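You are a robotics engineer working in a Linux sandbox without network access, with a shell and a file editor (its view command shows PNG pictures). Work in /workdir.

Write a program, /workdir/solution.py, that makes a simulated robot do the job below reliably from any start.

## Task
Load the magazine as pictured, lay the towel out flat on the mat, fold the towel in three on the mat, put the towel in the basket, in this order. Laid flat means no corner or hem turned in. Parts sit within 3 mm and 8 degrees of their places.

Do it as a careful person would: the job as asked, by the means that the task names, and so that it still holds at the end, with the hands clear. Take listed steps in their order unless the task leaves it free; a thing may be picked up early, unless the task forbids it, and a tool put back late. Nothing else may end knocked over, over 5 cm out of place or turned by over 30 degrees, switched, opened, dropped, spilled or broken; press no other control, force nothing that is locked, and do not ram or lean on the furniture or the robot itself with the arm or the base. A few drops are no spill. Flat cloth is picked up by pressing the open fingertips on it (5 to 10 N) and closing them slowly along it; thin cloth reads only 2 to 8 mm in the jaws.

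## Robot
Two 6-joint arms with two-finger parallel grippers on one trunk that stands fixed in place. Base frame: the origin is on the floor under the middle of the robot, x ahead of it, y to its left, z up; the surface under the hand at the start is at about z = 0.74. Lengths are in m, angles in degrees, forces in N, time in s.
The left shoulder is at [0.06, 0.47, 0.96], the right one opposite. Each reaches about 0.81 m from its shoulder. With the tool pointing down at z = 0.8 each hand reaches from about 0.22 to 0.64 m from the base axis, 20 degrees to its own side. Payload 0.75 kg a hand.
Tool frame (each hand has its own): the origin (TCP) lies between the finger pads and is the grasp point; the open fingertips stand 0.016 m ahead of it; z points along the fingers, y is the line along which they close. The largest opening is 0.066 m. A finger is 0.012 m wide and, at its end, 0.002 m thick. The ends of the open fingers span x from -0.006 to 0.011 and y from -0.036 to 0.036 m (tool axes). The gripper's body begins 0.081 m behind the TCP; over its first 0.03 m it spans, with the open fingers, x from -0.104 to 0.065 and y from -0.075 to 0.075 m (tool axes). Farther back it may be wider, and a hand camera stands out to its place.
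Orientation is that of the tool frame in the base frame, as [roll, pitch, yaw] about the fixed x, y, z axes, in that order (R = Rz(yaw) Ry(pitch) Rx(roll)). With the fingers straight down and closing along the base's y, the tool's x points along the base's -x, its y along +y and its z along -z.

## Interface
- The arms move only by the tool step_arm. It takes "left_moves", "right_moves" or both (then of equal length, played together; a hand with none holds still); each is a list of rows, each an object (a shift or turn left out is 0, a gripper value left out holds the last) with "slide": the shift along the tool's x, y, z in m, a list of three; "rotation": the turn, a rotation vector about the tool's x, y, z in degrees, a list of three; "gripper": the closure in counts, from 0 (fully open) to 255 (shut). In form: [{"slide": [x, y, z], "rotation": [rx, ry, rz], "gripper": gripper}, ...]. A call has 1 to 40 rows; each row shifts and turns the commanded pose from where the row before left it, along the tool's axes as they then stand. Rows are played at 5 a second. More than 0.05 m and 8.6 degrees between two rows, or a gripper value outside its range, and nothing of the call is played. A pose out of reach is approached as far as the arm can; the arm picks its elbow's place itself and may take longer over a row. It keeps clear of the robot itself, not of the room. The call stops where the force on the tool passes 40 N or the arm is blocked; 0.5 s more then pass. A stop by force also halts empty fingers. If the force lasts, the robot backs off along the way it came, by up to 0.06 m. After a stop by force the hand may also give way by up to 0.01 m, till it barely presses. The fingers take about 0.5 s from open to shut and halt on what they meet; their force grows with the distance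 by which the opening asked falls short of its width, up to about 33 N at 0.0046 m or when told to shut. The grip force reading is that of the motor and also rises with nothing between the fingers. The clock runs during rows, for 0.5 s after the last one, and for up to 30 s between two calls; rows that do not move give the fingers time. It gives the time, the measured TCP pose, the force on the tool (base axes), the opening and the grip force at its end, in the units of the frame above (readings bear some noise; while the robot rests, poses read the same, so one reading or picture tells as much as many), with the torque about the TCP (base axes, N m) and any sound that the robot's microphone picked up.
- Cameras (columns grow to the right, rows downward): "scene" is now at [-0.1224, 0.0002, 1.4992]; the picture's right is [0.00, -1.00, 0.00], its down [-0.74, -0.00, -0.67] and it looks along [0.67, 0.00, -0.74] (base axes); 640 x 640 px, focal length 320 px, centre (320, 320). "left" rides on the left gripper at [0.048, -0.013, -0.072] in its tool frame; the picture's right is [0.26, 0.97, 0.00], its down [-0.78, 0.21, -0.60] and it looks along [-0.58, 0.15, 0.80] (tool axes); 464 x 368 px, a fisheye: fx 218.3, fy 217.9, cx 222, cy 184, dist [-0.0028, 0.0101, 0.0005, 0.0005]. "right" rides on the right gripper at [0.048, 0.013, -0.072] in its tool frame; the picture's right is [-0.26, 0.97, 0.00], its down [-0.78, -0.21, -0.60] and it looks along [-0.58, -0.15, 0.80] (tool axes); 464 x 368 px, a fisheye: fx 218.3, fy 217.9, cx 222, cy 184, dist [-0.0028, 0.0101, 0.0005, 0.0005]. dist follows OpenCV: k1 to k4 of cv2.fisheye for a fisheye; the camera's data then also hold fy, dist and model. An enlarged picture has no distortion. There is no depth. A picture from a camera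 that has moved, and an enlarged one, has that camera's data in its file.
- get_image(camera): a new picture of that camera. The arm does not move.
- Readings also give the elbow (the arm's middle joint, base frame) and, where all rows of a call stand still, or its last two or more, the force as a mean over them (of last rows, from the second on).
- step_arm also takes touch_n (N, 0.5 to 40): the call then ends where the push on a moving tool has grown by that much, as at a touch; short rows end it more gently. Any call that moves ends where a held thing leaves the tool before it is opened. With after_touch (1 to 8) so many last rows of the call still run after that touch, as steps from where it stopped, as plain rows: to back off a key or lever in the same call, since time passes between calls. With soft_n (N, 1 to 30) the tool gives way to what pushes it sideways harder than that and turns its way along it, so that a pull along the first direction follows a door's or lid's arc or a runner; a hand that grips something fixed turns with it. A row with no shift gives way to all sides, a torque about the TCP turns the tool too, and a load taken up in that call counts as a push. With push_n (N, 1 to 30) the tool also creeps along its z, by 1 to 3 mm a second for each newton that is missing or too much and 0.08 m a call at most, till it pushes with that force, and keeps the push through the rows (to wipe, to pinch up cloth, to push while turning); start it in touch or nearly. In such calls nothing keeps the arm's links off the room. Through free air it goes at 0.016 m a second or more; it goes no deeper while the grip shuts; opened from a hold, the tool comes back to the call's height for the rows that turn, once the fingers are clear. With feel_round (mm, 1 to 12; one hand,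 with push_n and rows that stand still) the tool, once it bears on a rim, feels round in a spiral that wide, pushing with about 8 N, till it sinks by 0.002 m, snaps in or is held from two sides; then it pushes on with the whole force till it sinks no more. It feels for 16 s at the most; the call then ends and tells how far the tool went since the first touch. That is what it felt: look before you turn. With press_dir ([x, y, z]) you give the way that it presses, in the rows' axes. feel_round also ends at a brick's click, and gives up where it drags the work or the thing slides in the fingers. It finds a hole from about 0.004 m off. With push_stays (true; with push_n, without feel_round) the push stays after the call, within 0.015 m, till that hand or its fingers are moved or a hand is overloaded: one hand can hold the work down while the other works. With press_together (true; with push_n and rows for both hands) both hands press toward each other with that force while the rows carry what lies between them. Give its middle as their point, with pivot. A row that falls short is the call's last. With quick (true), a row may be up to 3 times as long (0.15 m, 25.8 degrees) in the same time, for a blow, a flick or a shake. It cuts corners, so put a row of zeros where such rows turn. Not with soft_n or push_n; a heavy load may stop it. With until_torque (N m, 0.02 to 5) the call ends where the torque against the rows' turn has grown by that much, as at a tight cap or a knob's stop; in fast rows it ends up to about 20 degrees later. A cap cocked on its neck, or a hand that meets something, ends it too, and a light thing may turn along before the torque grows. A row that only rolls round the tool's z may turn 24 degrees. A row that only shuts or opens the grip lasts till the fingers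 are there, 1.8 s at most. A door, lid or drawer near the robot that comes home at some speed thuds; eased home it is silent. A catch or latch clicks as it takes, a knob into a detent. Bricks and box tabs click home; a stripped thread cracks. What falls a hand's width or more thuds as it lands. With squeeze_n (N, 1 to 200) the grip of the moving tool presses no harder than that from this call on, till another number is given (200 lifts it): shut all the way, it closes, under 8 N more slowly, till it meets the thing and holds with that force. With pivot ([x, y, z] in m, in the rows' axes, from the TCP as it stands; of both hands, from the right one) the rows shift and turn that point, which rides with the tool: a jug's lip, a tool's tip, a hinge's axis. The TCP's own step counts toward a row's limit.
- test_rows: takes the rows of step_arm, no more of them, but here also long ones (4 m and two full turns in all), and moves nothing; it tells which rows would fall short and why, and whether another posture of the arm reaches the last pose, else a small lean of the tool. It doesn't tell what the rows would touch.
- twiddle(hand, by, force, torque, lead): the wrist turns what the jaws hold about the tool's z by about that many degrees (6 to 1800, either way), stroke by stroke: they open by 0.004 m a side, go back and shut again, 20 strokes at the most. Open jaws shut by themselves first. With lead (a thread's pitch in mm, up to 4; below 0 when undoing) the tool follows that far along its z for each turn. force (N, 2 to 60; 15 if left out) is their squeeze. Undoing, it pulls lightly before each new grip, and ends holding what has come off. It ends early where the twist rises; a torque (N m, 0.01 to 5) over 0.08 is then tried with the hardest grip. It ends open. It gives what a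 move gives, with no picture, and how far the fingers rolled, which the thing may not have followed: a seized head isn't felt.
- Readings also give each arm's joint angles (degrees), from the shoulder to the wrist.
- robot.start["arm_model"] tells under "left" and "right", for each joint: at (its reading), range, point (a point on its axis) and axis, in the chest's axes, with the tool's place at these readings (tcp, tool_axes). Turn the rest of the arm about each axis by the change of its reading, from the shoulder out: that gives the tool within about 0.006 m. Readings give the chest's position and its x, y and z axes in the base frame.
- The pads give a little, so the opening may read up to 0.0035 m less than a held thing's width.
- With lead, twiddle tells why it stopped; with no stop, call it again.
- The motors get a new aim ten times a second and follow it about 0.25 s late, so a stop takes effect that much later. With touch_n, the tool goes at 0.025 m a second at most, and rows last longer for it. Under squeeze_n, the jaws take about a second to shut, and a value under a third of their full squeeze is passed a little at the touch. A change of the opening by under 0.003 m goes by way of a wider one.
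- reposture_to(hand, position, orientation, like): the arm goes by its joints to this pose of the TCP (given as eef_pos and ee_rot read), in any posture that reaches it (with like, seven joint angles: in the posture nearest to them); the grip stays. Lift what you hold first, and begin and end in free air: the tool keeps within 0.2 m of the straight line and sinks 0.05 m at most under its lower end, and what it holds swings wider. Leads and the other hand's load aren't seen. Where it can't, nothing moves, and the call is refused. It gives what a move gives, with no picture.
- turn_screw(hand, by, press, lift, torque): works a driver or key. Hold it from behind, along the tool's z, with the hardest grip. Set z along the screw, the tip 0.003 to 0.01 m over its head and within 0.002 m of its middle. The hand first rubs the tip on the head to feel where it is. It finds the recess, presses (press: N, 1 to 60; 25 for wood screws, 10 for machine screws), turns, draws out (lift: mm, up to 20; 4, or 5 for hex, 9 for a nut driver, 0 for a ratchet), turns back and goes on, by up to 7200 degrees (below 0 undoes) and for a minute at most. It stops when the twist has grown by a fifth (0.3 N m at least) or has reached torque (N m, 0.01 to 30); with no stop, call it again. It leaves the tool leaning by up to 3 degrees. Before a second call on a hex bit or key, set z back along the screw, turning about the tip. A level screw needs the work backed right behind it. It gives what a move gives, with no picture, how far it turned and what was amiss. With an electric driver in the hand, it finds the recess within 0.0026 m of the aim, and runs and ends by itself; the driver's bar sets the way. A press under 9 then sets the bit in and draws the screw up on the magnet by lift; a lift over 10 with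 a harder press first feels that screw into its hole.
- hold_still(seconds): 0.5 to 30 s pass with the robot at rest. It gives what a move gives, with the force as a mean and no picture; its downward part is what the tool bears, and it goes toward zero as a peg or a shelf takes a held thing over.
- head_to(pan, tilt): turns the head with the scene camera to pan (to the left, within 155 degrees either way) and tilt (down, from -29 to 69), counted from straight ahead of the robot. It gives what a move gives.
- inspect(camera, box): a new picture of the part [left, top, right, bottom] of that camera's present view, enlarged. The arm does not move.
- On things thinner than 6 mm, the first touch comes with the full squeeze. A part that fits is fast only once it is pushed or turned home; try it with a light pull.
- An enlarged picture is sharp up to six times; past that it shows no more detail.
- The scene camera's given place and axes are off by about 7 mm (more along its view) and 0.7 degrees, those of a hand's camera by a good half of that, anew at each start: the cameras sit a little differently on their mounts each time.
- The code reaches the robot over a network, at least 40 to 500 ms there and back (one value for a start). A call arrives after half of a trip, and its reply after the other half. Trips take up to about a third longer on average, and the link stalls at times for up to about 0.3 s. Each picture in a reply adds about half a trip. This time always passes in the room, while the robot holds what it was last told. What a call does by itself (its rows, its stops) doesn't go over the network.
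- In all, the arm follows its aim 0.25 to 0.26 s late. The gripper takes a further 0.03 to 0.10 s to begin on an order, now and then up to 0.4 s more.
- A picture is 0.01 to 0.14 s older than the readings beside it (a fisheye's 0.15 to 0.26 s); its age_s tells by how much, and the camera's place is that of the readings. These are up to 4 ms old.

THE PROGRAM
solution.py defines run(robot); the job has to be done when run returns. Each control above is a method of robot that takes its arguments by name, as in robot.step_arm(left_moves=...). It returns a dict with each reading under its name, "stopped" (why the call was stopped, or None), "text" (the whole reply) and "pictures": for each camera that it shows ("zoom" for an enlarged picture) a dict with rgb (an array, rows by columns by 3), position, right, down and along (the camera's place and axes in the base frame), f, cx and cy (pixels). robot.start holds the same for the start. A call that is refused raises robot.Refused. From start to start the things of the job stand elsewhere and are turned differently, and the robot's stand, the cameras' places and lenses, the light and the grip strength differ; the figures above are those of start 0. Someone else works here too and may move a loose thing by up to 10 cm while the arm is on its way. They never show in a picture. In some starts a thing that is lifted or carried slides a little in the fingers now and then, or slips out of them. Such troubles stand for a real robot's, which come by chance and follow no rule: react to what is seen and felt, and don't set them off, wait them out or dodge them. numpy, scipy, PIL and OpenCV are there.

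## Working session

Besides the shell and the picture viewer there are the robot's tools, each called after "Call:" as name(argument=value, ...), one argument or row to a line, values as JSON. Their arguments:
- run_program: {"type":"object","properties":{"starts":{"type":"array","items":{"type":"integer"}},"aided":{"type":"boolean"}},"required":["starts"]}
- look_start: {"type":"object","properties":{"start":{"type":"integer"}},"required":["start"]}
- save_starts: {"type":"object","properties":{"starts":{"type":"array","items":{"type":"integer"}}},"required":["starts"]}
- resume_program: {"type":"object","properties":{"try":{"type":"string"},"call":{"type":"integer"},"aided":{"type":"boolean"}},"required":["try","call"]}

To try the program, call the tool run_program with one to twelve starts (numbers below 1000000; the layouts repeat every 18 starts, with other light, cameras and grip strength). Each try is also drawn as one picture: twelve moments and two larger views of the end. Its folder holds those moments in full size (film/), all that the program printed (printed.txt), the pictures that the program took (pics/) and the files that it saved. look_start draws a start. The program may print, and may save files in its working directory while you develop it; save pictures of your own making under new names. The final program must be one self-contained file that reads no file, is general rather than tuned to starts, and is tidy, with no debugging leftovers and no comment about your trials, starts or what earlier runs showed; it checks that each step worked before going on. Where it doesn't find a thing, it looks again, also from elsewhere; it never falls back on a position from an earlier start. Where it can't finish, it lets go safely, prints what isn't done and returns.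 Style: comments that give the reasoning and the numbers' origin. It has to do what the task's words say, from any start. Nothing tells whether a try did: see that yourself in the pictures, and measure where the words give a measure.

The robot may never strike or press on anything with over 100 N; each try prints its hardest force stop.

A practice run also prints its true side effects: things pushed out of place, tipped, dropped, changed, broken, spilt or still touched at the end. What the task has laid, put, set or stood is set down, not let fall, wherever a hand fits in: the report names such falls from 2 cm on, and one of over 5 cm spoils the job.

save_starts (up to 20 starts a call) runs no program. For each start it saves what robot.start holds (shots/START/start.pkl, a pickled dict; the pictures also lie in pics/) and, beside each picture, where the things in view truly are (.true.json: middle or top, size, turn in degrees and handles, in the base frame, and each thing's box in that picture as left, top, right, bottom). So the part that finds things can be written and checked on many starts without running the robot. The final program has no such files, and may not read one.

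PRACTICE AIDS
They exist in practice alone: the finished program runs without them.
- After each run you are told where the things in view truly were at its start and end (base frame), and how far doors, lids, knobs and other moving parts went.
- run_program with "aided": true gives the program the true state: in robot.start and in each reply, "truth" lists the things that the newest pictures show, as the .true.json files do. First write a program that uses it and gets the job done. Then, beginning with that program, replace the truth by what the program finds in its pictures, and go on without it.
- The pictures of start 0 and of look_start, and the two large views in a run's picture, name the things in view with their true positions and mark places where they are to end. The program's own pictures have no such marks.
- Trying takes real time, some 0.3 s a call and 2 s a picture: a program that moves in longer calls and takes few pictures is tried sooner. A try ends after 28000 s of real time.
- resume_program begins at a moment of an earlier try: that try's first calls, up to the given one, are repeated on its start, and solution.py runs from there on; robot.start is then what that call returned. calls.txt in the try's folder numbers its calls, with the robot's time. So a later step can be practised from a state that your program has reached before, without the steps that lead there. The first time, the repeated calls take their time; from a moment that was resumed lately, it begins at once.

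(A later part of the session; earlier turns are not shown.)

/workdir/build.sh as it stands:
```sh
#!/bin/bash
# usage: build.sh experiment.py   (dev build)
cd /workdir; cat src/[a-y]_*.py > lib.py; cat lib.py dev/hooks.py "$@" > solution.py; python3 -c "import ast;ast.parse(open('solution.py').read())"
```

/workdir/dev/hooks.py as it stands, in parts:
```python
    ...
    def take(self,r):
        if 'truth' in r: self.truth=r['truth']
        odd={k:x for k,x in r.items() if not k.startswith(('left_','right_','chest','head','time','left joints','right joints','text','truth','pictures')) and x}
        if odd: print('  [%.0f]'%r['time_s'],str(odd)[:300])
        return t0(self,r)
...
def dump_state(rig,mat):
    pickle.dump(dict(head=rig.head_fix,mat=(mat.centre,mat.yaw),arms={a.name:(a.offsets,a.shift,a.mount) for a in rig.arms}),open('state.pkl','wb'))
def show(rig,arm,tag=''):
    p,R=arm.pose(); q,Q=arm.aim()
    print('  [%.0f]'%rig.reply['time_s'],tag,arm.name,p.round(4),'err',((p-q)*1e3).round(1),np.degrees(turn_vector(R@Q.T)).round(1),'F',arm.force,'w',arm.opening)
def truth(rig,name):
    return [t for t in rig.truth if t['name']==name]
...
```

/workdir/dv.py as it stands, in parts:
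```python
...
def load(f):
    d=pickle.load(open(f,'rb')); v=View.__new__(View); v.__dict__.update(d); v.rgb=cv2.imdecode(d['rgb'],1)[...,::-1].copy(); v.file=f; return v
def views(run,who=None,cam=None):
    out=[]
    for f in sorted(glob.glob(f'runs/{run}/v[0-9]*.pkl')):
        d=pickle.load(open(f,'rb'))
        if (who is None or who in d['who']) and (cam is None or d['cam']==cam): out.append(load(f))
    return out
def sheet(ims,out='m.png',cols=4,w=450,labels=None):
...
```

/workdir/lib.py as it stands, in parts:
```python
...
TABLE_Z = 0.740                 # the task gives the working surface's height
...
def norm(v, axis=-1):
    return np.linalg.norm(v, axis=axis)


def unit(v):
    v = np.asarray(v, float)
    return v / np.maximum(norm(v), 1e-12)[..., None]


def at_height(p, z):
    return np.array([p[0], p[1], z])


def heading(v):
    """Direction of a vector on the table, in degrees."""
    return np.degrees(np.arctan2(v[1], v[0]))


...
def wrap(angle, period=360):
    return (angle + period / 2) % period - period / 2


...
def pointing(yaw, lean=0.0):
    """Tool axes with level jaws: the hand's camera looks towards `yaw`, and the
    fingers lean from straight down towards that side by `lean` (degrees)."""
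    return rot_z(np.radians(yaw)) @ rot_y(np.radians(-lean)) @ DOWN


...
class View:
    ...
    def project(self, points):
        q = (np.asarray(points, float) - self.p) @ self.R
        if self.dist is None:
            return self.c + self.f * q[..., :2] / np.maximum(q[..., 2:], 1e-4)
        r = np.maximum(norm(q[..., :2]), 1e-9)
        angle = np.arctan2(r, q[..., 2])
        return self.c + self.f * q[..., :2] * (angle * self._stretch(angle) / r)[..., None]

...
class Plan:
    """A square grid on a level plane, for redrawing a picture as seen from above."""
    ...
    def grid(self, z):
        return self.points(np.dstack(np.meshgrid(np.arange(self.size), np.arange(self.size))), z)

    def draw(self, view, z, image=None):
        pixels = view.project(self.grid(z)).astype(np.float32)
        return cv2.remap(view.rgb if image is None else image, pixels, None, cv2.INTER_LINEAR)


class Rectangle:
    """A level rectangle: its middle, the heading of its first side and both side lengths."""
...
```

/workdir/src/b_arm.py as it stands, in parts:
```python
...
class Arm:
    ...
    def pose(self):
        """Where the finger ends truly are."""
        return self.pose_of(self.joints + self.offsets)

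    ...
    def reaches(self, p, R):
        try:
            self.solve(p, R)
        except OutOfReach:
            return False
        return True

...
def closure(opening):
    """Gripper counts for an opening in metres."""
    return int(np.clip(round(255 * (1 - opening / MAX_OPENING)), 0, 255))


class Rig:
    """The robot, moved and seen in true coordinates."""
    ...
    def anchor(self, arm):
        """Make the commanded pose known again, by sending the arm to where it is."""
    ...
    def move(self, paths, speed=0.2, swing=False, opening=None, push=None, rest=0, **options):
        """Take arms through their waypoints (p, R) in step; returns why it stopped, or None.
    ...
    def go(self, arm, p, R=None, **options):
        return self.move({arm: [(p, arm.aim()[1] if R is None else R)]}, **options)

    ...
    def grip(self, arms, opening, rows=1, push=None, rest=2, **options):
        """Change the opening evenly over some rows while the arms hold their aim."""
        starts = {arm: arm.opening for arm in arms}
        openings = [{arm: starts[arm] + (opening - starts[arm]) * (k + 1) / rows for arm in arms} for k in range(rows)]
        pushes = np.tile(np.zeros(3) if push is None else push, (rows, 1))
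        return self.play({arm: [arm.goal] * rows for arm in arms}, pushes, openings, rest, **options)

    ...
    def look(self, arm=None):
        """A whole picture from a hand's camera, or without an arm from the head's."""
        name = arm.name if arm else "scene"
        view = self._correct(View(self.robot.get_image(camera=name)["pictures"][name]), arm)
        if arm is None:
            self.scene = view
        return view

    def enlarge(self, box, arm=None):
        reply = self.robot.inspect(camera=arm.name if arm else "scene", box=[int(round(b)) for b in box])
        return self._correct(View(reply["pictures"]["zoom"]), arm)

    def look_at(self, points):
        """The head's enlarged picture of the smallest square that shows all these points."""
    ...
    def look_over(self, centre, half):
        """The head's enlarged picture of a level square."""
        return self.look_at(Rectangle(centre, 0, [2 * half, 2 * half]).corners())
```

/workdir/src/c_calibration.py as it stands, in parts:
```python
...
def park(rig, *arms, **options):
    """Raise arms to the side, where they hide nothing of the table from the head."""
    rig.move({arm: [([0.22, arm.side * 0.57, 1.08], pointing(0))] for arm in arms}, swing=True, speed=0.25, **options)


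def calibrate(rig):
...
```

View /workdir/m.png

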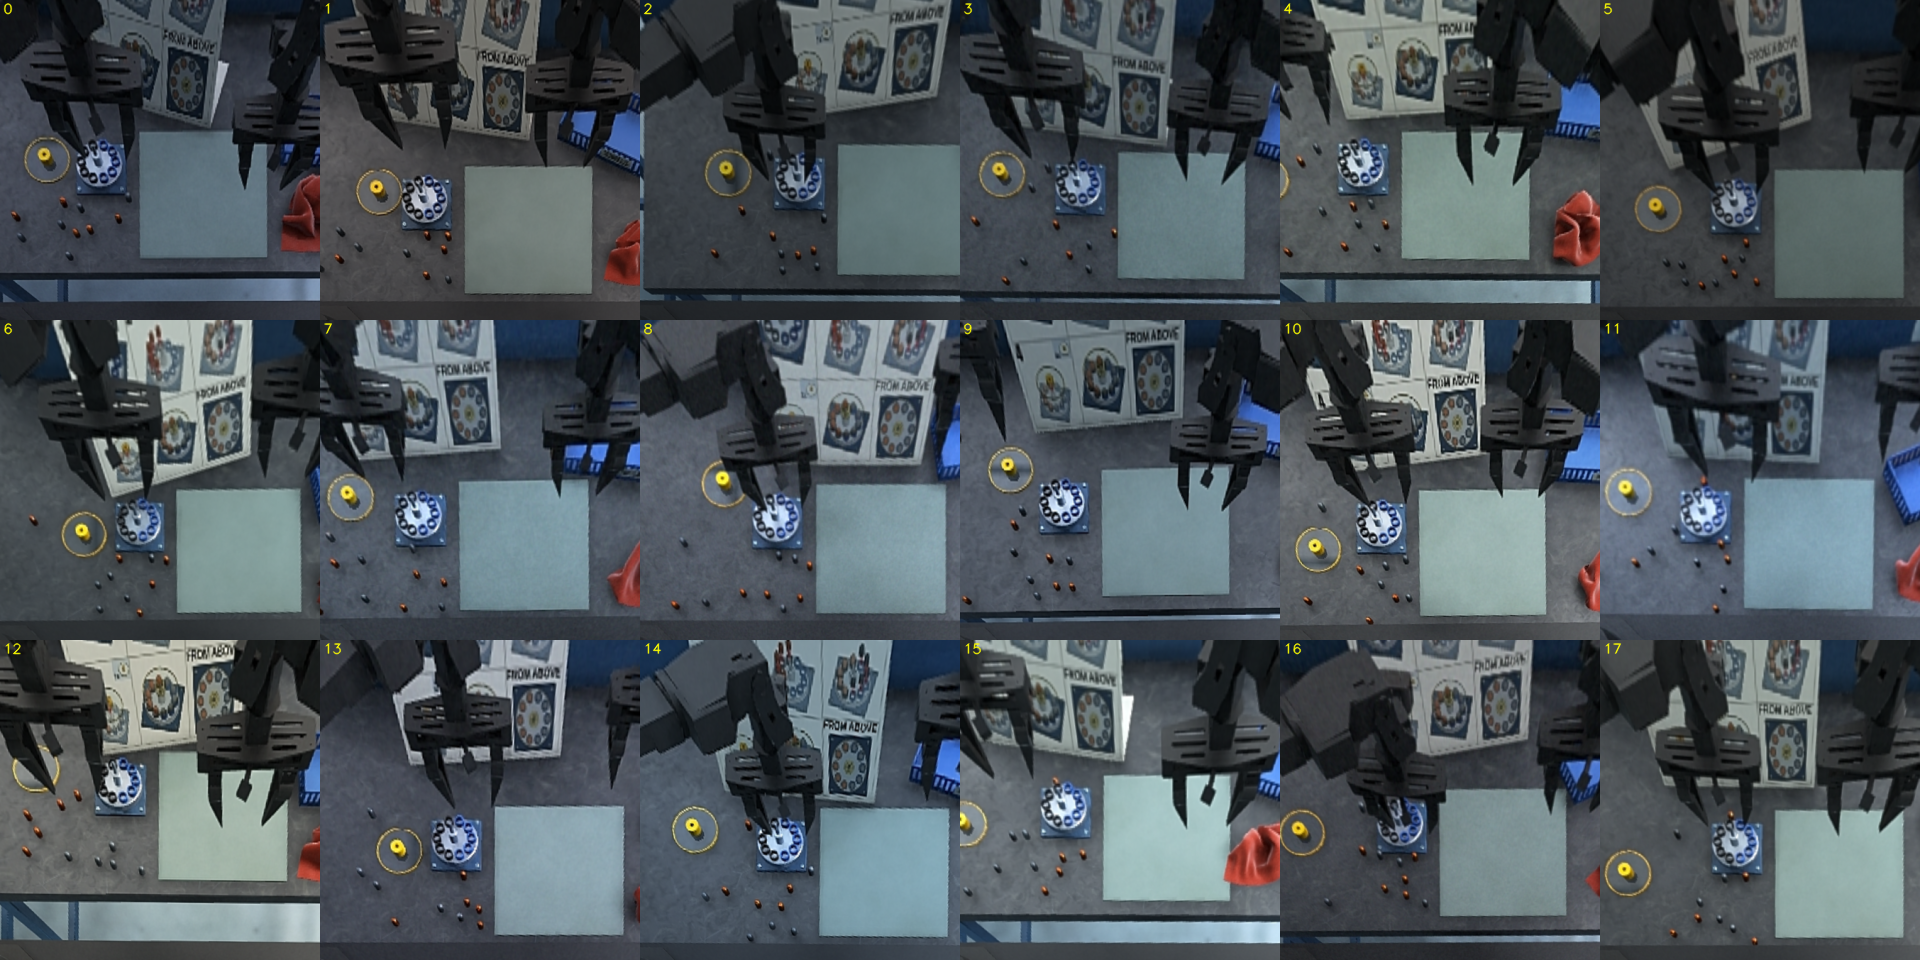

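```bash
cd /workdir && cat >> dv.py <<'E'
import json
def start_truth(s):
    T=json.load(open(glob.glob(f'shots/{s%18}/pics/*scene*.true.json')[0]))
    return T['things'] if isinstance(T,dict) else T
def state(run): return pickle.load(open(f'runs/{run}/state.pkl','rb'))
def shift_of(run):
    s=int(run.split('start')[1]); return state(run)['mat'][0]-[t for t in start_truth(s) if t['name']=='mat'][0]['top']
def mark(v,P,col=(0,255,0),r=4,names=None):
    for k,p in enumerate(np.atleast_2d(v.project(P))):
        if not np.all(np.abs(p)<5000): continue
        cv2.circle(v.rgb,tuple(np.round(p).astype(int)),r,col,1)
        if names is not False: cv2.putText(v.rgb,str(k if names is None else names[k]),tuple(np.round(p+5).astype(int)),0,0.5,col)
E
cat > t6.py <<'E'
from dv import *
ims=[]
for s in (0,5,12,4,8):
    run=f'009_start{s}'; V=views(run)
    T={t['name']:t for t in start_truth(s)}
    C=np.array(T['towel']['own_corners'])+shift_of(run)
    for v in (V[-7],V[-5],V[-1]): mark(v,C); ims.append(v)
sheet([ims[i] for i in (0,3,6,9,12,1,4,7,10,13)],cols=5,w=390)
E
python3 t6.py
```

```text
(no output)
```

View /workdir/m.png

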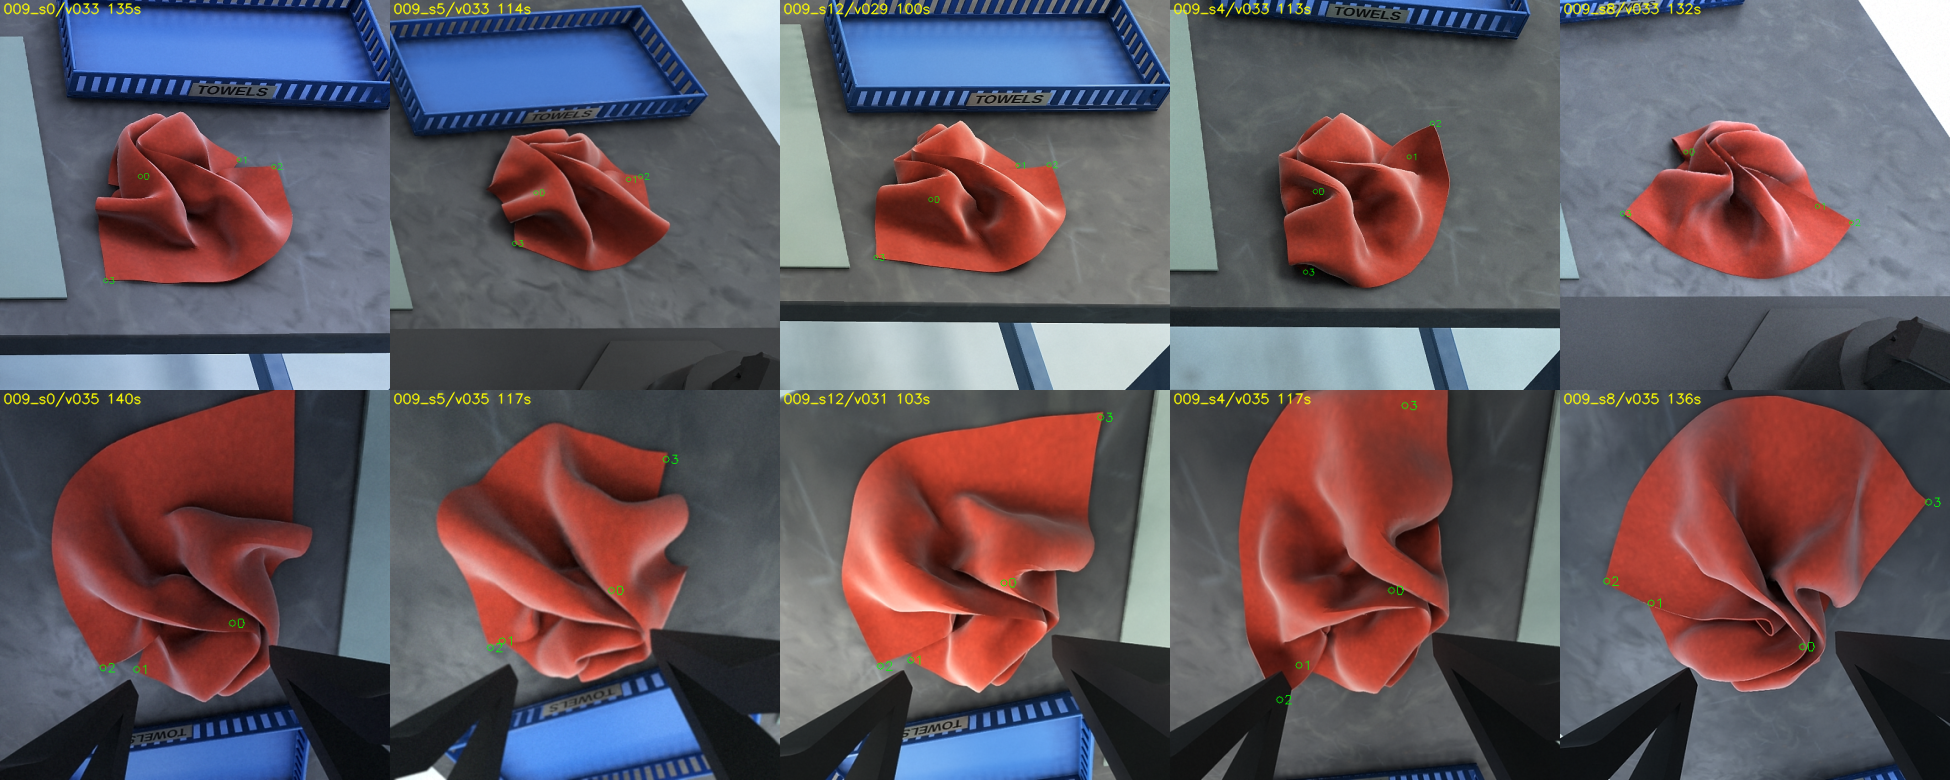

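```bash
cd /workdir && cat >> dev/hooks.py <<'E'
def towel_truth(rig):
    t=truth(rig,'towel'); return (np.array(t[0]['own_corners'])+rig.tshift,t[0]['lies_open']) if t else (None,None)
def begin(robot):
    rig=Rig(robot); mat=calibrate(rig); dump_state(rig,mat)
    if 'truth' in robot.start: rig.tshift=mat.centre-[x for x in robot.start['truth'] if x['name']=='mat'][0]['top']
    return rig,mat
_c0=Rig.look; _e0=Rig.enlarge
class _Spy:
    def __init__(s,robot,rig): s.r=robot; s.rig=rig; s.n=0
    def __getattr__(s,k):
        f=getattr(s.r,k)
        if not callable(f) or k=='Refused': return f
        def g(**kw):
            r=f(**kw); s.n+=1
            if isinstance(r,dict) and 'truth' in r: s.rig.truth=r['truth']
            return r
        return g
_i0=Rig.__init__
def _init(self,robot): _i0(self,robot); self.robot=_Spy(robot,self)
Rig.__init__=_init
E
cat > dev/e8.py <<'E'
def pinch(rig,arm,p,R,opening=0.032,force=7):
    drop=0.006*abs(R[2,0])
    rig.go(arm,p+[0,0,0.07],R,swing=True,opening=opening)
    rig.go(arm,p+[0,0,0.012],speed=0.1); rig.look(arm)
    rig.go(arm,p+[0,0,drop],speed=0.03); show(rig,arm,'down')
    rig.go(arm,p+[0,0,drop-0.0005],speed=0.0005,push=[0,0,-force]); show(rig,arm,'press')
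    rig.grip([arm],0,rows=10,push=[0,0,-force]); show(rig,arm,'shut'); rig.look(arm)
    rig.go(arm,p+[0,0,0.06],speed=0.06); show(rig,arm,'up'); rig.look(arm)
def main(robot):
    rig,mat=begin(robot); L,Rr=rig.arms
    p=np.array([0.36,mat.centre[1]+0.03,0.92]); d=unit(p-rig.scene.p); z=np.array([0,-1.0,0]); z=unit(z-d*(d@z))
    for R in (np.c_[np.cross(d,z),d,z],np.c_[d,np.cross(z,d),z]):
        if L.reaches(p,R):
            rig.go(L,p,R,swing=True,opening=0.016,rest=2); rig.look_at([p+[0,0.25,0],p-[0,0.02,0]])
    park(rig,L)
    rig.look(); C,_=towel_truth(rig); print(C)
    v=rig.look_over(C.mean(0),0.17)
    im=v.rgb.astype(float); red=(im[...,0]>1.5*im[...,1])&(im[...,0]>40)
    pl=Plan(C[3],0.04,0.001); m=pl.draw(v,TABLE_Z,red.astype(np.uint8))>0; G=pl.grid(TABLE_Z); m&=norm(G-at_height(C[3],TABLE_Z))<0.04
    inward=unit(at_height(G[m].mean(0)-C[3],0)); yaw=heading(inward)
    if abs(wrap(yaw-20))>100: yaw+=180
    p=at_height(C[3]+0.03*inward,TABLE_Z+0.001); print('yaw',yaw)
    pinch(rig,Rr,p,pointing(yaw))
    rig.go(Rr,at_height(p,0.95),speed=0.12)
    H=np.array([0.38,-0.10,1.21])
    for yaw in (50,10,95):
        rig.go(Rr,H,pointing(yaw,65),speed=0.15,swing=True,rest=8); rig.look_at([H+[0,0.2,0.03],H-[0,0.2,0.47]]); print(rig.robot.n,(towel_truth(rig)[0]-H).round(3).tolist())
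    for q,yaw in (((0.30,0.12,0.98),-70),((0.52,0.10,0.98),-120)):
        q=np.array(q)
        rig.go(L,q,pointing(yaw,100),swing=True,rest=2); rig.look(L)
    park(rig,L)
    rig.go(Rr,H,pointing(50,65),swing=True)
    a=np.array([mat.centre[0]-0.06,mat.centre[1]+0.1,1.17]); b=np.array([mat.centre[0]-0.06,mat.centre[1]-0.3,0.78])
    rig.go(Rr,a,pointing(55,70),swing=True,rest=3)
    rig.go(Rr,(a+b)/2-[0,0.03,0],pointing(55,35),speed=0.12); rig.go(Rr,b,pointing(55,0),speed=0.12); rig.look_over(mat.centre-[0.05,0.1,0],0.27); print(towel_truth(rig)[0].round(3).tolist(),towel_truth(rig)[1])
    rig.go(Rr,at_height(b,0.755)); rig.grip([Rr],0.04); rig.go(Rr,at_height(b,0.9)); park(rig,Rr); rig.look_over(mat.centre-[0.05,0.1,0],0.27)
E
./build.sh dev/e8.py
```

```text
(no output)
```

Call:
run_program(
  starts=[0,12,8],
  aided=true,
)

```text
start 0: the program crashed; ended at 173 s after 73 calls; force stops 0; side effects: none; picture: runs/010_start0/film.png
truly, at the start (base frame, m): plain weld tip middle [0.448, 0.213, 0.751], turned 18.0 degrees; plain weld tip middle [0.493, 0.367, 0.751], turned -99.0 degrees; plain weld tip middle [0.407, 0.33, 0.751], turned 72.0 degrees; plain weld tip middle [0.455, 0.5, 0.751], turned 86.0 degrees; plain weld tip middle [0.417, 0.292, 0.751], turned 19.0 degrees; coated weld tip middle [0.507, 0.185, 0.751], turned -117.0 degrees; coated weld tip middle [0.344, 0.35, 0.751], turned -109.0 degrees; coated weld tip middle [0.396, 0.485, 0.751], turned -16.0 degrees; coated weld tip middle [0.432, 0.372, 0.751], turned 55.0 degrees; coated weld tip middle [0.478, 0.319, 0.751], turned 169.0 degrees; magazine cover middle [0.62, 0.415, 0.75], turned 9.0 degrees; towel middle [0.464, -0.33, 0.759], its own corners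 [[0.489, -0.303, 0.741], [0.511, -0.411, 0.741], [0.496, -0.441, 0.748], [0.361, -0.245, 0.741]], 35% lying open; mat top [0.52, -0.025, 0.744], turned -90.0 degrees; basket top [0.672, -0.422, 0.744], turned -93.0 degrees
truly, at the end (base frame, m): plain weld tip middle [0.448, 0.213, 0.751], turned 18.0 degrees; plain weld tip middle [0.493, 0.367, 0.751], turned -99.0 degrees; plain weld tip middle [0.407, 0.33, 0.751], turned 72.0 degrees; plain weld tip middle [0.455, 0.5, 0.751], turned 86.0 degrees; plain weld tip middle [0.417, 0.292, 0.751], turned 19.0 degrees; coated weld tip middle [0.507, 0.185, 0.751], turned -117.0 degrees; coated weld tip middle [0.344, 0.35, 0.751], turned -109.0 degrees; coated weld tip middle [0.396, 0.485, 0.751], turned -16.0 degrees; coated weld tip middle [0.432, 0.372, 0.751], turned 55.0 degrees; coated weld tip middle [0.478, 0.319, 0.751], turned 169.0 degrees; magazine cover middle [0.62, 0.415, 0.75], turned 9.0 degrees; towel middle [0.463, -0.328, 0.759], its own corners [[0.488, -0.303, 0.741], [0.511, -0.411, 0.741], [0.484, -0.447, 0.749], [0.36, -0.237, 0.741]], 36% lying open; mat top [0.52, -0.025, 0.744], turned -90.0 degrees; basket top [0.672, -0.422, 0.744], turned -93.0 degrees
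[[ 0.4885 -0.2999  0.741 ]
 [ 0.5105 -0.4079  0.741 ]
 [ 0.4955 -0.4379  0.748 ]
 [ 0.3605 -0.2419  0.741 ]]
yaw -46.28997479843859
  [138] down right [ 0.3792 -0.2618  0.7438] err [-2.1  1.7  2.8] [-0.1 -0.2  0.2] F [-2.9 -1.8 11.9] w 0.0322
  [140] press right [ 0.3804 -0.2615  0.744 ] err [-0.9  2.   3.5] [ 0.2 -0.4  0.4] F [ 0.5  1.8 30.2] w 0.0324
  [144] {'stopped': 'stopped in row 8 (right hand): the held thing left the tool; the commanded pose is now the measured one', 'stopped in row 8 (right hand)': 'the held thing left the tool; the commanded pose is now the measured one'}
  [145] shut right [ 0.3814 -0.2626  0.7436] err [0.  0.2 0.1] [ 0.2  0.1 -0. ] F [-0.1  1.1 -0.9] w 0.0067
  [148] up right [ 0.3802 -0.2634  0.8027] err [-1.1  0.2  1.7] [ 0.4 -0.2  0. ] F [-0.6  1.1 -7.6] w 0.0067
69 [[0.108, -0.2, -0.469], [0.131, -0.308, -0.469], [0.104, -0.344, -0.461], [-0.02, -0.134, -0.469]]
71 [[0.108, -0.2, -0.469], [0.131, -0.308, -0.469], [0.104, -0.344, -0.461], [-0.02, -0.134, -0.469]]
73 [[0.108, -0.2, -0.469], [0.131, -0.308, -0.469], [0.104, -0.344, -0.461], [-0.02, -0.134, -0.469]]
wall 163
Traceback (most recent call last):
  File "solution.py", line 756, in run
    try: main(robot)
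         ~~~~^^^^^^^
  File "solution.py", line 808, in main
    rig.go(L,q,pointing(yaw,100),swing=True,rest=2); rig.look(L)
    ~~~~~~^^^^^^^^^^^^^^^^^^^^^^^^^^^^^^^^^^^^^^^^^
  File "solution.py", line 429, in go
    return self.move({arm: [(p, arm.aim()[1] if R is None else R)]}, **options)
           ~~~~~~~~~^^^^^^^^^^^^^^^^^^^^^^^^^^^^^^^^^^^^^^^^^^^^^^^^^^^^^^^^^^^
  File "solution.py", line 416, in move
    sweep = np.abs(self.leg(arm, start, end, 1 if swing else 6, swing)[-1] - start).max()
                   ~~~~~~~~^^^^^^^^^^^^^^^^^^^^^^^^^^^^^^^^^^^^^^^^^^^
  File "solution.py", line 396, in leg
    return [start + share * (arm.solve(*end) - start) for share in shares]
                             ~~~~~~~~~^^^^^^
  File "solution.py", line 297, in solve
    raise OutOfReach("a joint of the %s arm is at its end" % self.name)
<run_path>.OutOfReach: a joint of the left arm is at its end

start 12: the program crashed; ended at 149 s after 72 calls; force stops 0; side effects: none; picture: runs/010_start12/film.png
truly, at the start (base frame, m): plain weld tip middle [0.592, 0.374, 0.751], turned -171.0 degrees; plain weld tip middle [0.618, 0.328, 0.751], turned 44.0 degrees; plain weld tip middle [0.461, 0.468, 0.751], turned 170.0 degrees; plain weld tip middle [0.562, 0.465, 0.751], turned 171.0 degrees; plain weld tip middle [0.515, 0.436, 0.751], turned 6.0 degrees; coated weld tip middle [0.436, 0.27, 0.751], turned 121.0 degrees; coated weld tip middle [0.478, 0.231, 0.751], turned -17.0 degrees; coated weld tip middle [0.412, 0.15, 0.751], turned -105.0 degrees; coated weld tip middle [0.428, 0.228, 0.751], turned -52.0 degrees; coated weld tip middle [0.45, 0.352, 0.751], turned -47.0 degrees; magazine cover middle [0.699, 0.447, 0.75], turned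 -59.0 degrees; towel middle [0.484, -0.377, 0.758], its own corners [[0.477, -0.354, 0.741], [0.525, -0.459, 0.741], [0.521, -0.489, 0.747], [0.403, -0.283, 0.741]], 32% lying open; mat top [0.57, -0.075, 0.744], turned -90.0 degrees; basket top [0.686, -0.462, 0.744], turned -89.0 degrees
truly, at the end (base frame, m): plain weld tip middle [0.592, 0.374, 0.751], turned -171.0 degrees; plain weld tip middle [0.618, 0.328, 0.751], turned 44.0 degrees; plain weld tip middle [0.461, 0.468, 0.751], turned 170.0 degrees; plain weld tip middle [0.562, 0.465, 0.751], turned 171.0 degrees; plain weld tip middle [0.515, 0.436, 0.751], turned 6.0 degrees; coated weld tip middle [0.436, 0.27, 0.751], turned 121.0 degrees; coated weld tip middle [0.478, 0.231, 0.751], turned -17.0 degrees; coated weld tip middle [0.412, 0.15, 0.751], turned -105.0 degrees; coated weld tip middle [0.428, 0.228, 0.751], turned -52.0 degrees; coated weld tip middle [0.45, 0.352, 0.751], turned -47.0 degrees; magazine cover middle [0.699, 0.447, 0.75], turned -59.0 degrees; towel middle [0.481, -0.374, 0.756], its own corners [[0.477, -0.354, 0.741], [0.525, -0.459, 0.741], [0.506, -0.489, 0.762], [0.396, -0.272, 0.743]], 33% lying open; mat top [0.57, -0.075, 0.744], turned -90.0 degrees; basket top [0.686, -0.462, 0.744], turned -89.0 degrees
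[[ 0.4762 -0.3557  0.741 ]
 [ 0.5242 -0.4607  0.741 ]
 [ 0.5202 -0.4907  0.747 ]
 [ 0.4022 -0.2847  0.741 ]]
yaw -54.299233807119506
  [115] down right [ 0.4201 -0.3097  0.7432] err [ 0.3 -0.7  2.2] [-0.1 -0.2  0.3] F [ 0.9 -0.2 10.1] w 0.032
  [116] press right [ 0.4203 -0.3097  0.7428] err [ 0.5 -0.7  2.3] [-0.1 -0.3  0.2] F [-5.1 -4.4 23.4] w 0.032
  [126] shut right [ 0.4205 -0.3095  0.7428] err [ 0.7 -0.5  2.3] [-0.1 -0.4  0.1] F [ 0.1 -0.7 24.6] w 0.0
  [128] up right [ 0.4209 -0.3085  0.8008] err [ 1.1  0.5 -0.2] [-0.  -0.1  0.4] F [-1.4 -1.  -7.6] w 0.0
68 [[0.096, -0.256, -0.469], [0.144, -0.361, -0.469], [0.125, -0.391, -0.448], [0.015, -0.174, -0.467]]
70 [[0.096, -0.256, -0.469], [0.144, -0.361, -0.469], [0.125, -0.391, -0.448], [0.015, -0.174, -0.467]]
72 [[0.096, -0.256, -0.469], [0.144, -0.361, -0.469], [0.125, -0.391, -0.448], [0.015, -0.174, -0.467]]
wall 162
Traceback (most recent call last):
  File "solution.py", line 756, in run
    try: main(robot)
         ~~~~^^^^^^^
  File "solution.py", line 808, in main
    rig.go(L,q,pointing(yaw,100),swing=True,rest=2); rig.look(L)
    ~~~~~~^^^^^^^^^^^^^^^^^^^^^^^^^^^^^^^^^^^^^^^^^
  File "solution.py", line 429, in go
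    return self.move({arm: [(p, arm.aim()[1] if R is None else R)]}, **options)
           ~~~~~~~~~^^^^^^^^^^^^^^^^^^^^^^^^^^^^^^^^^^^^^^^^^^^^^^^^^^^^^^^^^^^
  File "solution.py", line 416, in move
    sweep = np.abs(self.leg(arm, start, end, 1 if swing else 6, swing)[-1] - start).max()
                   ~~~~~~~~^^^^^^^^^^^^^^^^^^^^^^^^^^^^^^^^^^^^^^^^^^^
  File "solution.py", line 396, in leg
    return [start + share * (arm.solve(*end) - start) for share in shares]
                             ~~~~~~~~~^^^^^^
  File "solution.py", line 297, in solve
    raise OutOfReach("a joint of the %s arm is at its end" % self.name)
<run_path>.OutOfReach: a joint of the left arm is at its end

start 8: the program crashed; ended at 166 s after 72 calls; force stops 0; side effects: none; picture: runs/010_start8/film.png
truly, at the start (base frame, m): plain weld tip middle [0.367, 0.072, 0.751], turned 4.0 degrees; plain weld tip middle [0.26, 0.442, 0.751], turned 58.0 degrees; plain weld tip middle [0.288, 0.188, 0.751], turned 12.0 degrees; plain weld tip middle [0.293, 0.254, 0.751], turned 110.0 degrees; plain weld tip middle [0.279, 0.098, 0.751], turned 110.0 degrees; coated weld tip middle [0.268, 0.358, 0.751], turned 131.0 degrees; coated weld tip middle [0.434, 0.419, 0.751], turned 133.0 degrees; coated weld tip middle [0.396, 0.156, 0.751], turned -138.0 degrees; coated weld tip middle [0.388, 0.112, 0.751], turned -144.0 degrees; coated weld tip middle [0.25, 0.145, 0.751], turned -117.0 degrees; magazine cover middle [0.601, 0.309, 0.75], turned -152.0 degrees; towel middle [0.351, -0.501, 0.759], its own corners [[0.407, -0.472, 0.741], [0.331, -0.597, 0.741], [0.306, -0.621, 0.747], [0.32, -0.372, 0.743]], 35% lying open; mat top [0.42, -0.125, 0.744], turned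 -90.0 degrees; basket top [0.715, -0.447, 0.744], turned -82.0 degrees
truly, at the end (base frame, m): plain weld tip middle [0.367, 0.072, 0.751], turned 4.0 degrees; plain weld tip middle [0.26, 0.442, 0.751], turned 58.0 degrees; plain weld tip middle [0.288, 0.188, 0.751], turned 12.0 degrees; plain weld tip middle [0.293, 0.254, 0.751], turned 110.0 degrees; plain weld tip middle [0.279, 0.098, 0.751], turned 110.0 degrees; coated weld tip middle [0.268, 0.358, 0.751], turned 131.0 degrees; coated weld tip middle [0.434, 0.419, 0.751], turned 133.0 degrees; coated weld tip middle [0.396, 0.156, 0.751], turned -138.0 degrees; coated weld tip middle [0.388, 0.112, 0.751], turned -144.0 degrees; coated weld tip middle [0.25, 0.145, 0.751], turned -117.0 degrees; magazine cover middle [0.601, 0.309, 0.75], turned -152.0 degrees; towel middle [0.349, -0.498, 0.759], its own corners [[0.407, -0.472, 0.741], [0.332, -0.598, 0.741], [0.289, -0.614, 0.741], [0.323, -0.365, 0.748]], 37% lying open; mat top [0.42, -0.125, 0.744], turned -90.0 degrees; basket top [0.715, -0.447, 0.744], turned -82.0 degrees
[[ 0.4102 -0.4759  0.741 ]
 [ 0.3342 -0.6009  0.741 ]
 [ 0.3092 -0.6249  0.747 ]
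 [ 0.3232 -0.3759  0.743 ]]
yaw 89.93933021925393
  [135] down right [ 0.3201 -0.407   0.744 ] err [-3.  -1.1  3. ] [-0.1 -0.4  0.4] F [-2.   0.3 14.1] w 0.0322
  [137] press right [ 0.3204 -0.4071  0.7436] err [-2.8 -1.2  3.1] [-0.2 -0.2  0.4] F [-9.9 -3.7 26.6] w 0.0322
  [142] shut right [ 0.3223 -0.4069  0.7437] err [-0.9 -1.   3.2] [-0.2 -0.3  0.6] F [-4.4 -1.  26.8] w 0.0
  [144] up right [ 0.3234 -0.4061  0.8009] err [ 0.2 -0.2 -0.1] [ 0.  -0.   0.3] F [-0.5  0.2 -8.4] w 0.0
68 [[0.03, -0.376, -0.469], [-0.045, -0.502, -0.469], [-0.088, -0.518, -0.469], [-0.054, -0.269, -0.462]]
70 [[0.03, -0.376, -0.469], [-0.045, -0.502, -0.469], [-0.088, -0.518, -0.469], [-0.054, -0.269, -0.462]]
72 [[0.03, -0.376, -0.469], [-0.045, -0.502, -0.469], [-0.088, -0.518, -0.469], [-0.054, -0.269, -0.462]]
wall 162
Traceback (most recent call last):
  File "solution.py", line 756, in run
    try: main(robot)
         ~~~~^^^^^^^
  File "solution.py", line 808, in main
    rig.go(L,q,pointing(yaw,100),swing=True,rest=2); rig.look(L)
    ~~~~~~^^^^^^^^^^^^^^^^^^^^^^^^^^^^^^^^^^^^^^^^^
  File "solution.py", line 429, in go
    return self.move({arm: [(p, arm.aim()[1] if R is None else R)]}, **options)
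           ~~~~~~~~~^^^^^^^^^^^^^^^^^^^^^^^^^^^^^^^^^^^^^^^^^^^^^^^^^^^^^^^^^^^
  File "solution.py", line 416, in move
    sweep = np.abs(self.leg(arm, start, end, 1 if swing else 6, swing)[-1] - start).max()
                   ~~~~~~~~^^^^^^^^^^^^^^^^^^^^^^^^^^^^^^^^^^^^^^^^^^^
  File "solution.py", line 396, in leg
    return [start + share * (arm.solve(*end) - start) for share in shares]
                             ~~~~~~~~~^^^^^^
  File "solution.py", line 297, in solve
    raise OutOfReach("a joint of the %s arm is at its end" % self.name)
<run_path>.OutOfReach: a joint of the left arm is at its end
```

```bash
cd /workdir && cat > t6.py <<'E'
from dv import *
ims=[]
for s in (0,12,8):
    run=f'010_start{s}'; V=views(run,'pinch')
    for v in V: v.rgb=v.rgb[40:300,90:350]; ims.append(v)
V=[v for v in views('010_start0') if v.who[-3:]==['main','look_at','enlarge']]
sheet(ims[:3]+[V[0]]+ims[3:6]+[V[1]]+ims[6:],cols=4,w=480)
E
python3 t6.py; grep -n "" runs/010_start0/calls.txt | sed -n 55,66p | cut -c1-250
```

```text
55:55 129.2 s get_image
56:56 130.0 s inspect
57:57 134.4 s step_arm
58:58 136.0 s step_arm
59:59 136.5 s get_image
60:60 138.5 s step_arm
61:61 140.5 s step_arm
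62:62 144.2 s step_arm
63:63 145.4 s reposture_to
64:64 145.9 s get_image
65:65 148.0 s step_arm
66:66 148.5 s get_image
```

View /workdir/m.png

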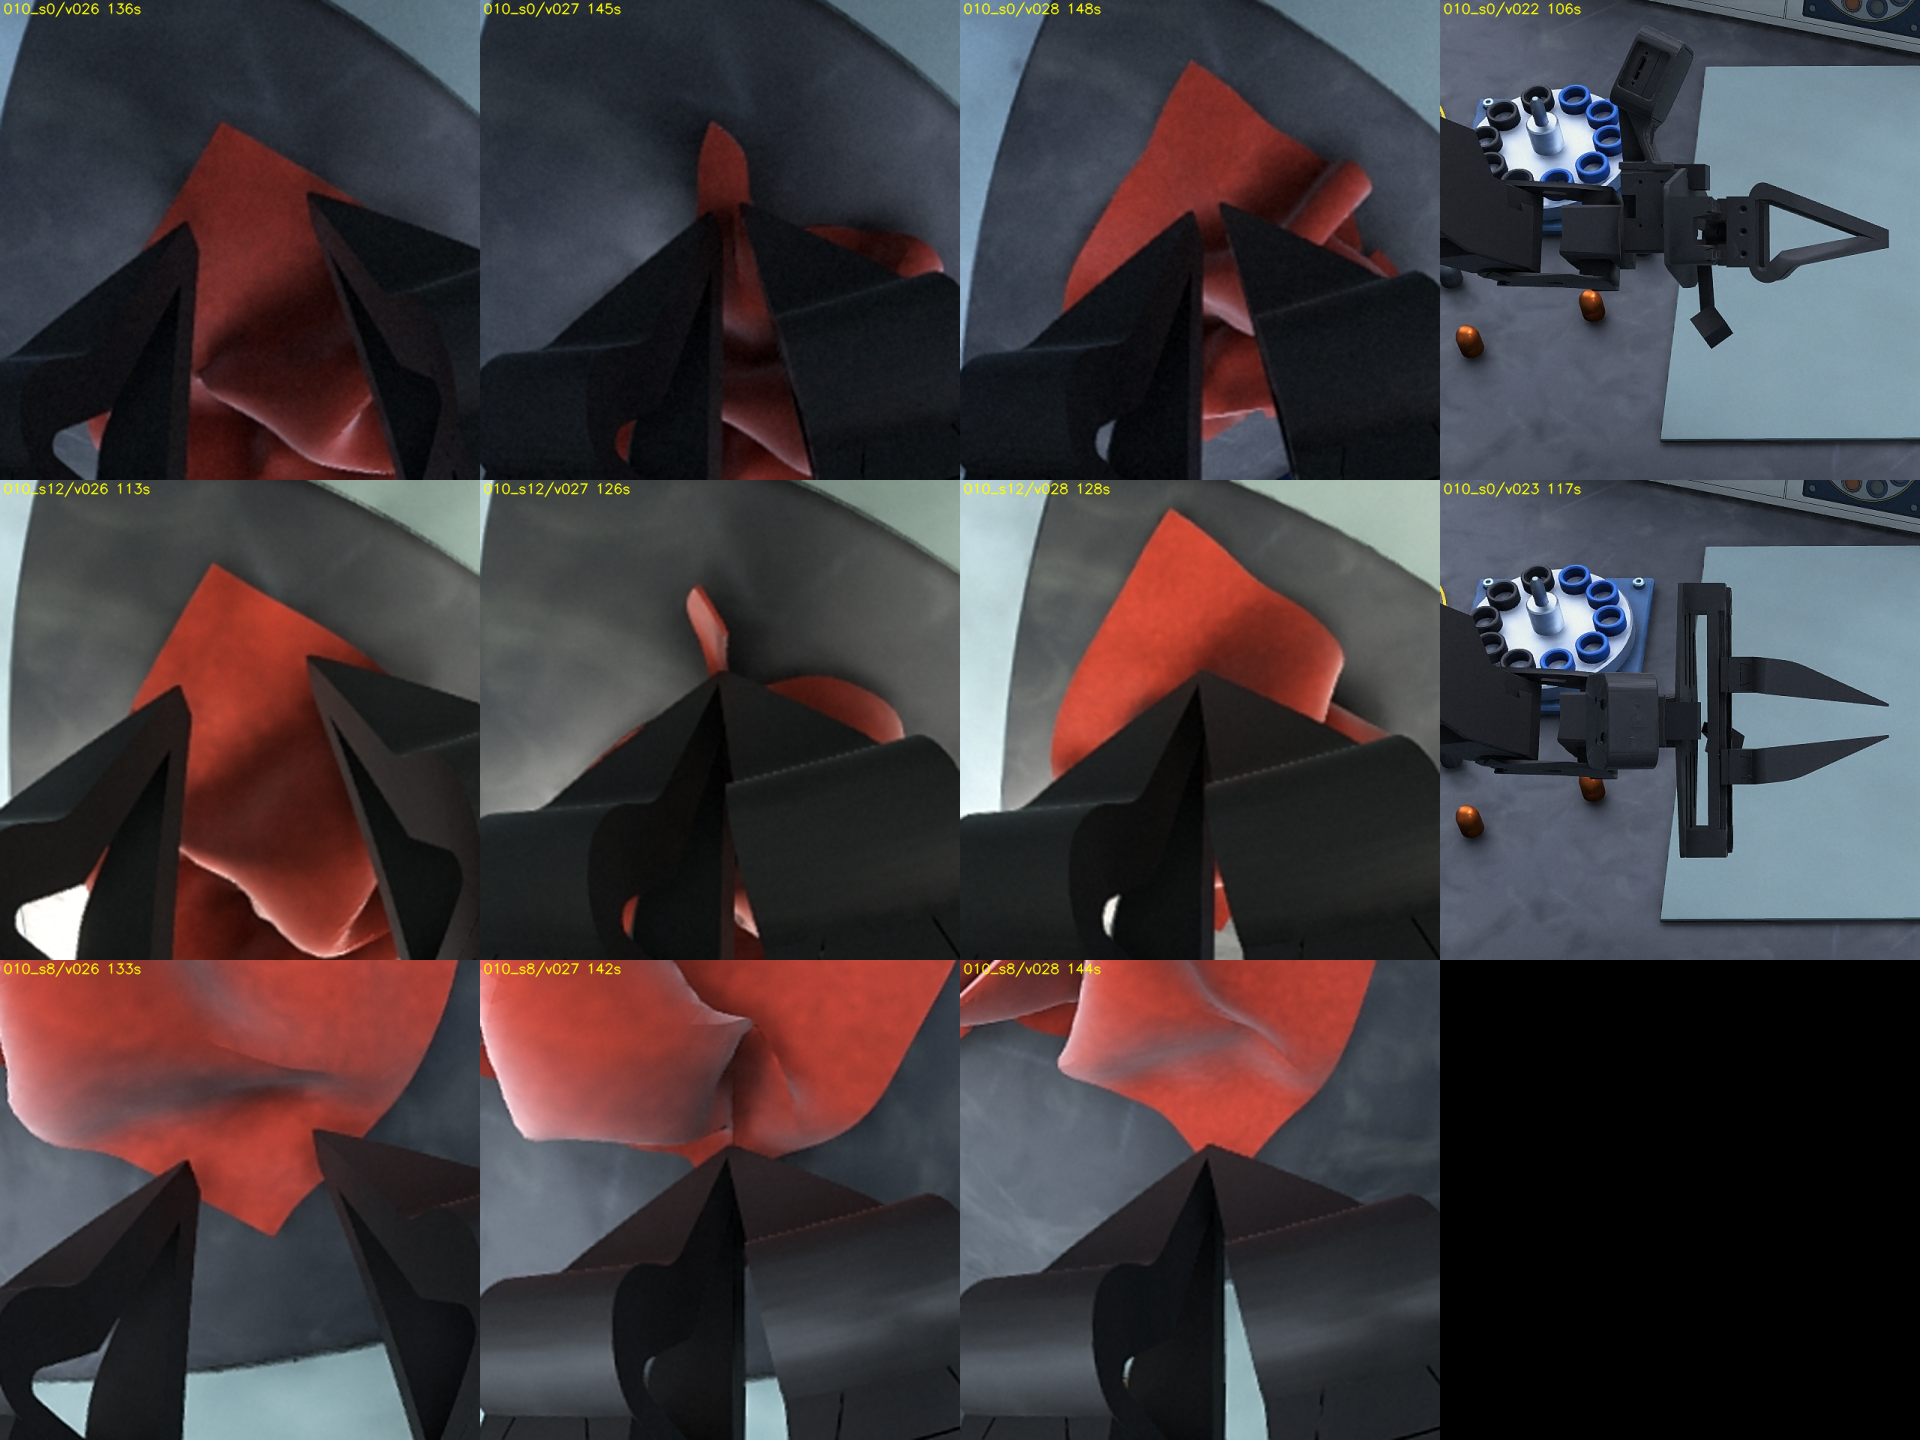

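```bash
cd /workdir && cat >> dev/hooks.py <<'E'
def resume(robot,run):
    """state of an earlier run is embedded by build.sh as STATE"""
    st,model,tm=pickle.loads(zlib.decompress(base64.b64decode(STATE)))
    class R0:
        Refused=robot.Refused
        def __getattr__(s,k): return getattr(robot,k)
    r=R0(); r.start=dict(robot.hold_still(seconds=0.5)); r.start['arm_model']=model
    rig=Rig(r); rig.head_fix=st['head']; mat=Rectangle(st['mat'][0],st['mat'][1],[0.36,0.36]); rig.tshift=mat.centre-tm
    for a in rig.arms:
        a.offsets,a.shift,a.mount=st['arms'][a.name]; a.goal=a.joints+a.offsets; rig.anchor(a)
    dump_state(rig,mat); rig.look()
    return rig,mat
E
cat > mkstate.py <<'E'
import sys,pickle,zlib,base64
from dv import *
run=sys.argv[1]; s=int(run.split('start')[1])
st=pickle.load(open(f'shots/{s%18}/start.pkl','rb'))
print('STATE=%r'%base64.b64encode(zlib.compress(pickle.dumps((state(run),st['arm_model'],np.array([t for t in start_truth(s) if t['name']=='mat'][0]['top']))))))
E
cat > dev/e9.py <<'E'
def trial(rig,arm,k,opening,d,how,force,rows,final=0.0,along=False,**o):
    v=rig.look_over(towel_truth(rig)[0][3],0.12); C=towel_truth(rig)[0]
    im=v.rgb.astype(float); red=(im[...,0]>1.5*im[...,1])&(im[...,0]>40)
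    pl=Plan(C[3],0.04,0.001); m=pl.draw(v,TABLE_Z,red.astype(np.uint8))>0; G=pl.grid(TABLE_Z); m&=norm(G-at_height(C[3],TABLE_Z))<0.04
    inward=unit(at_height(G[m].mean(0)-C[3],0)); yaw=heading(inward)+(90 if along else 0)
    yaw=20+wrap(yaw-20,180)
    p=at_height(C[3]+d*inward,TABLE_Z+0.003); R=pointing(yaw)
    rig.go(arm,p+[0,0,0.07],R,swing=True,opening=opening)
    rig.move({arm:[(p+[0,0,0.012],R)]},speed=0.1); f0=arm.force[2]
    rig.go(arm,p,speed=0.03); f1=arm.force[2]
    if how=='ff':
        rig.grip([arm],opening,rows=1,push=[0,0,-force]); f2=arm.force[2]
        rig.grip([arm],final,rows=rows,push=[0,0,-force],**o)
    else:
        n0=closure(opening); n1=closure(final)
        rig.take(rig.robot.step_arm(right_moves=[{'gripper':n0}]*8+[{'gripper':int(n0+(n1-n0)*(i+1)/rows)} for i in range(rows)]+[{'gripper':n1}]*3,push_n=force,**o)); f2=0
    f3=arm.force[2]; z=arm.pose()[0][2]; w=arm.opening; g=rig.reply['right_gripper_force']
    if how!='ff': rig.anchor(arm)
    rig.enlarge([150,80,300,230],arm)
    rig.go(arm,p+[0,0,0.05],speed=0.05); rig.look(arm); c=towel_truth(rig)[0][3]
    print(k,opening,d,how,force,rows,final,along,o,'| F',f0,f1,f2,f3,'z %.4f'%z,'w',w,g,'->',arm.opening,'corner z %.3f'%c[2])
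    rig.go(arm,p+[0,0,0.004],speed=0.05); rig.grip([arm],opening,rows=3,**({'squeeze_n':200} if o else {})); rig.go(arm,p+[0,0,0.07]); rig.go(arm,[0.35,-0.45,0.95],pointing(20),swing=True)
def main(robot):
    rig,mat=resume(robot,0); L,Rr=rig.arms
    for k,a in enumerate([(0.066,0.045,'pn',7,10),(0.05,0.04,'pn',7,10),(0.032,0.03,'pn',7,10),(0.05,0.04,'ff',2.5,10),(0.032,0.03,'ff',2.5,10),(0.05,0.04,'ff',2.5,10,0.002),(0.05,0.04,'ff',2.5,10,0,True),(0.05,0.04,'ff',0,10)]):
        trial(rig,Rr,k,*a)
    trial(rig,Rr,9,0.05,0.04,'ff',2.5,10,squeeze_n=10)
E
python3 mkstate.py 010_start0 > dev/st.py; ./build.sh dev/st.py dev/e9.py
```

```text
(no output)
```

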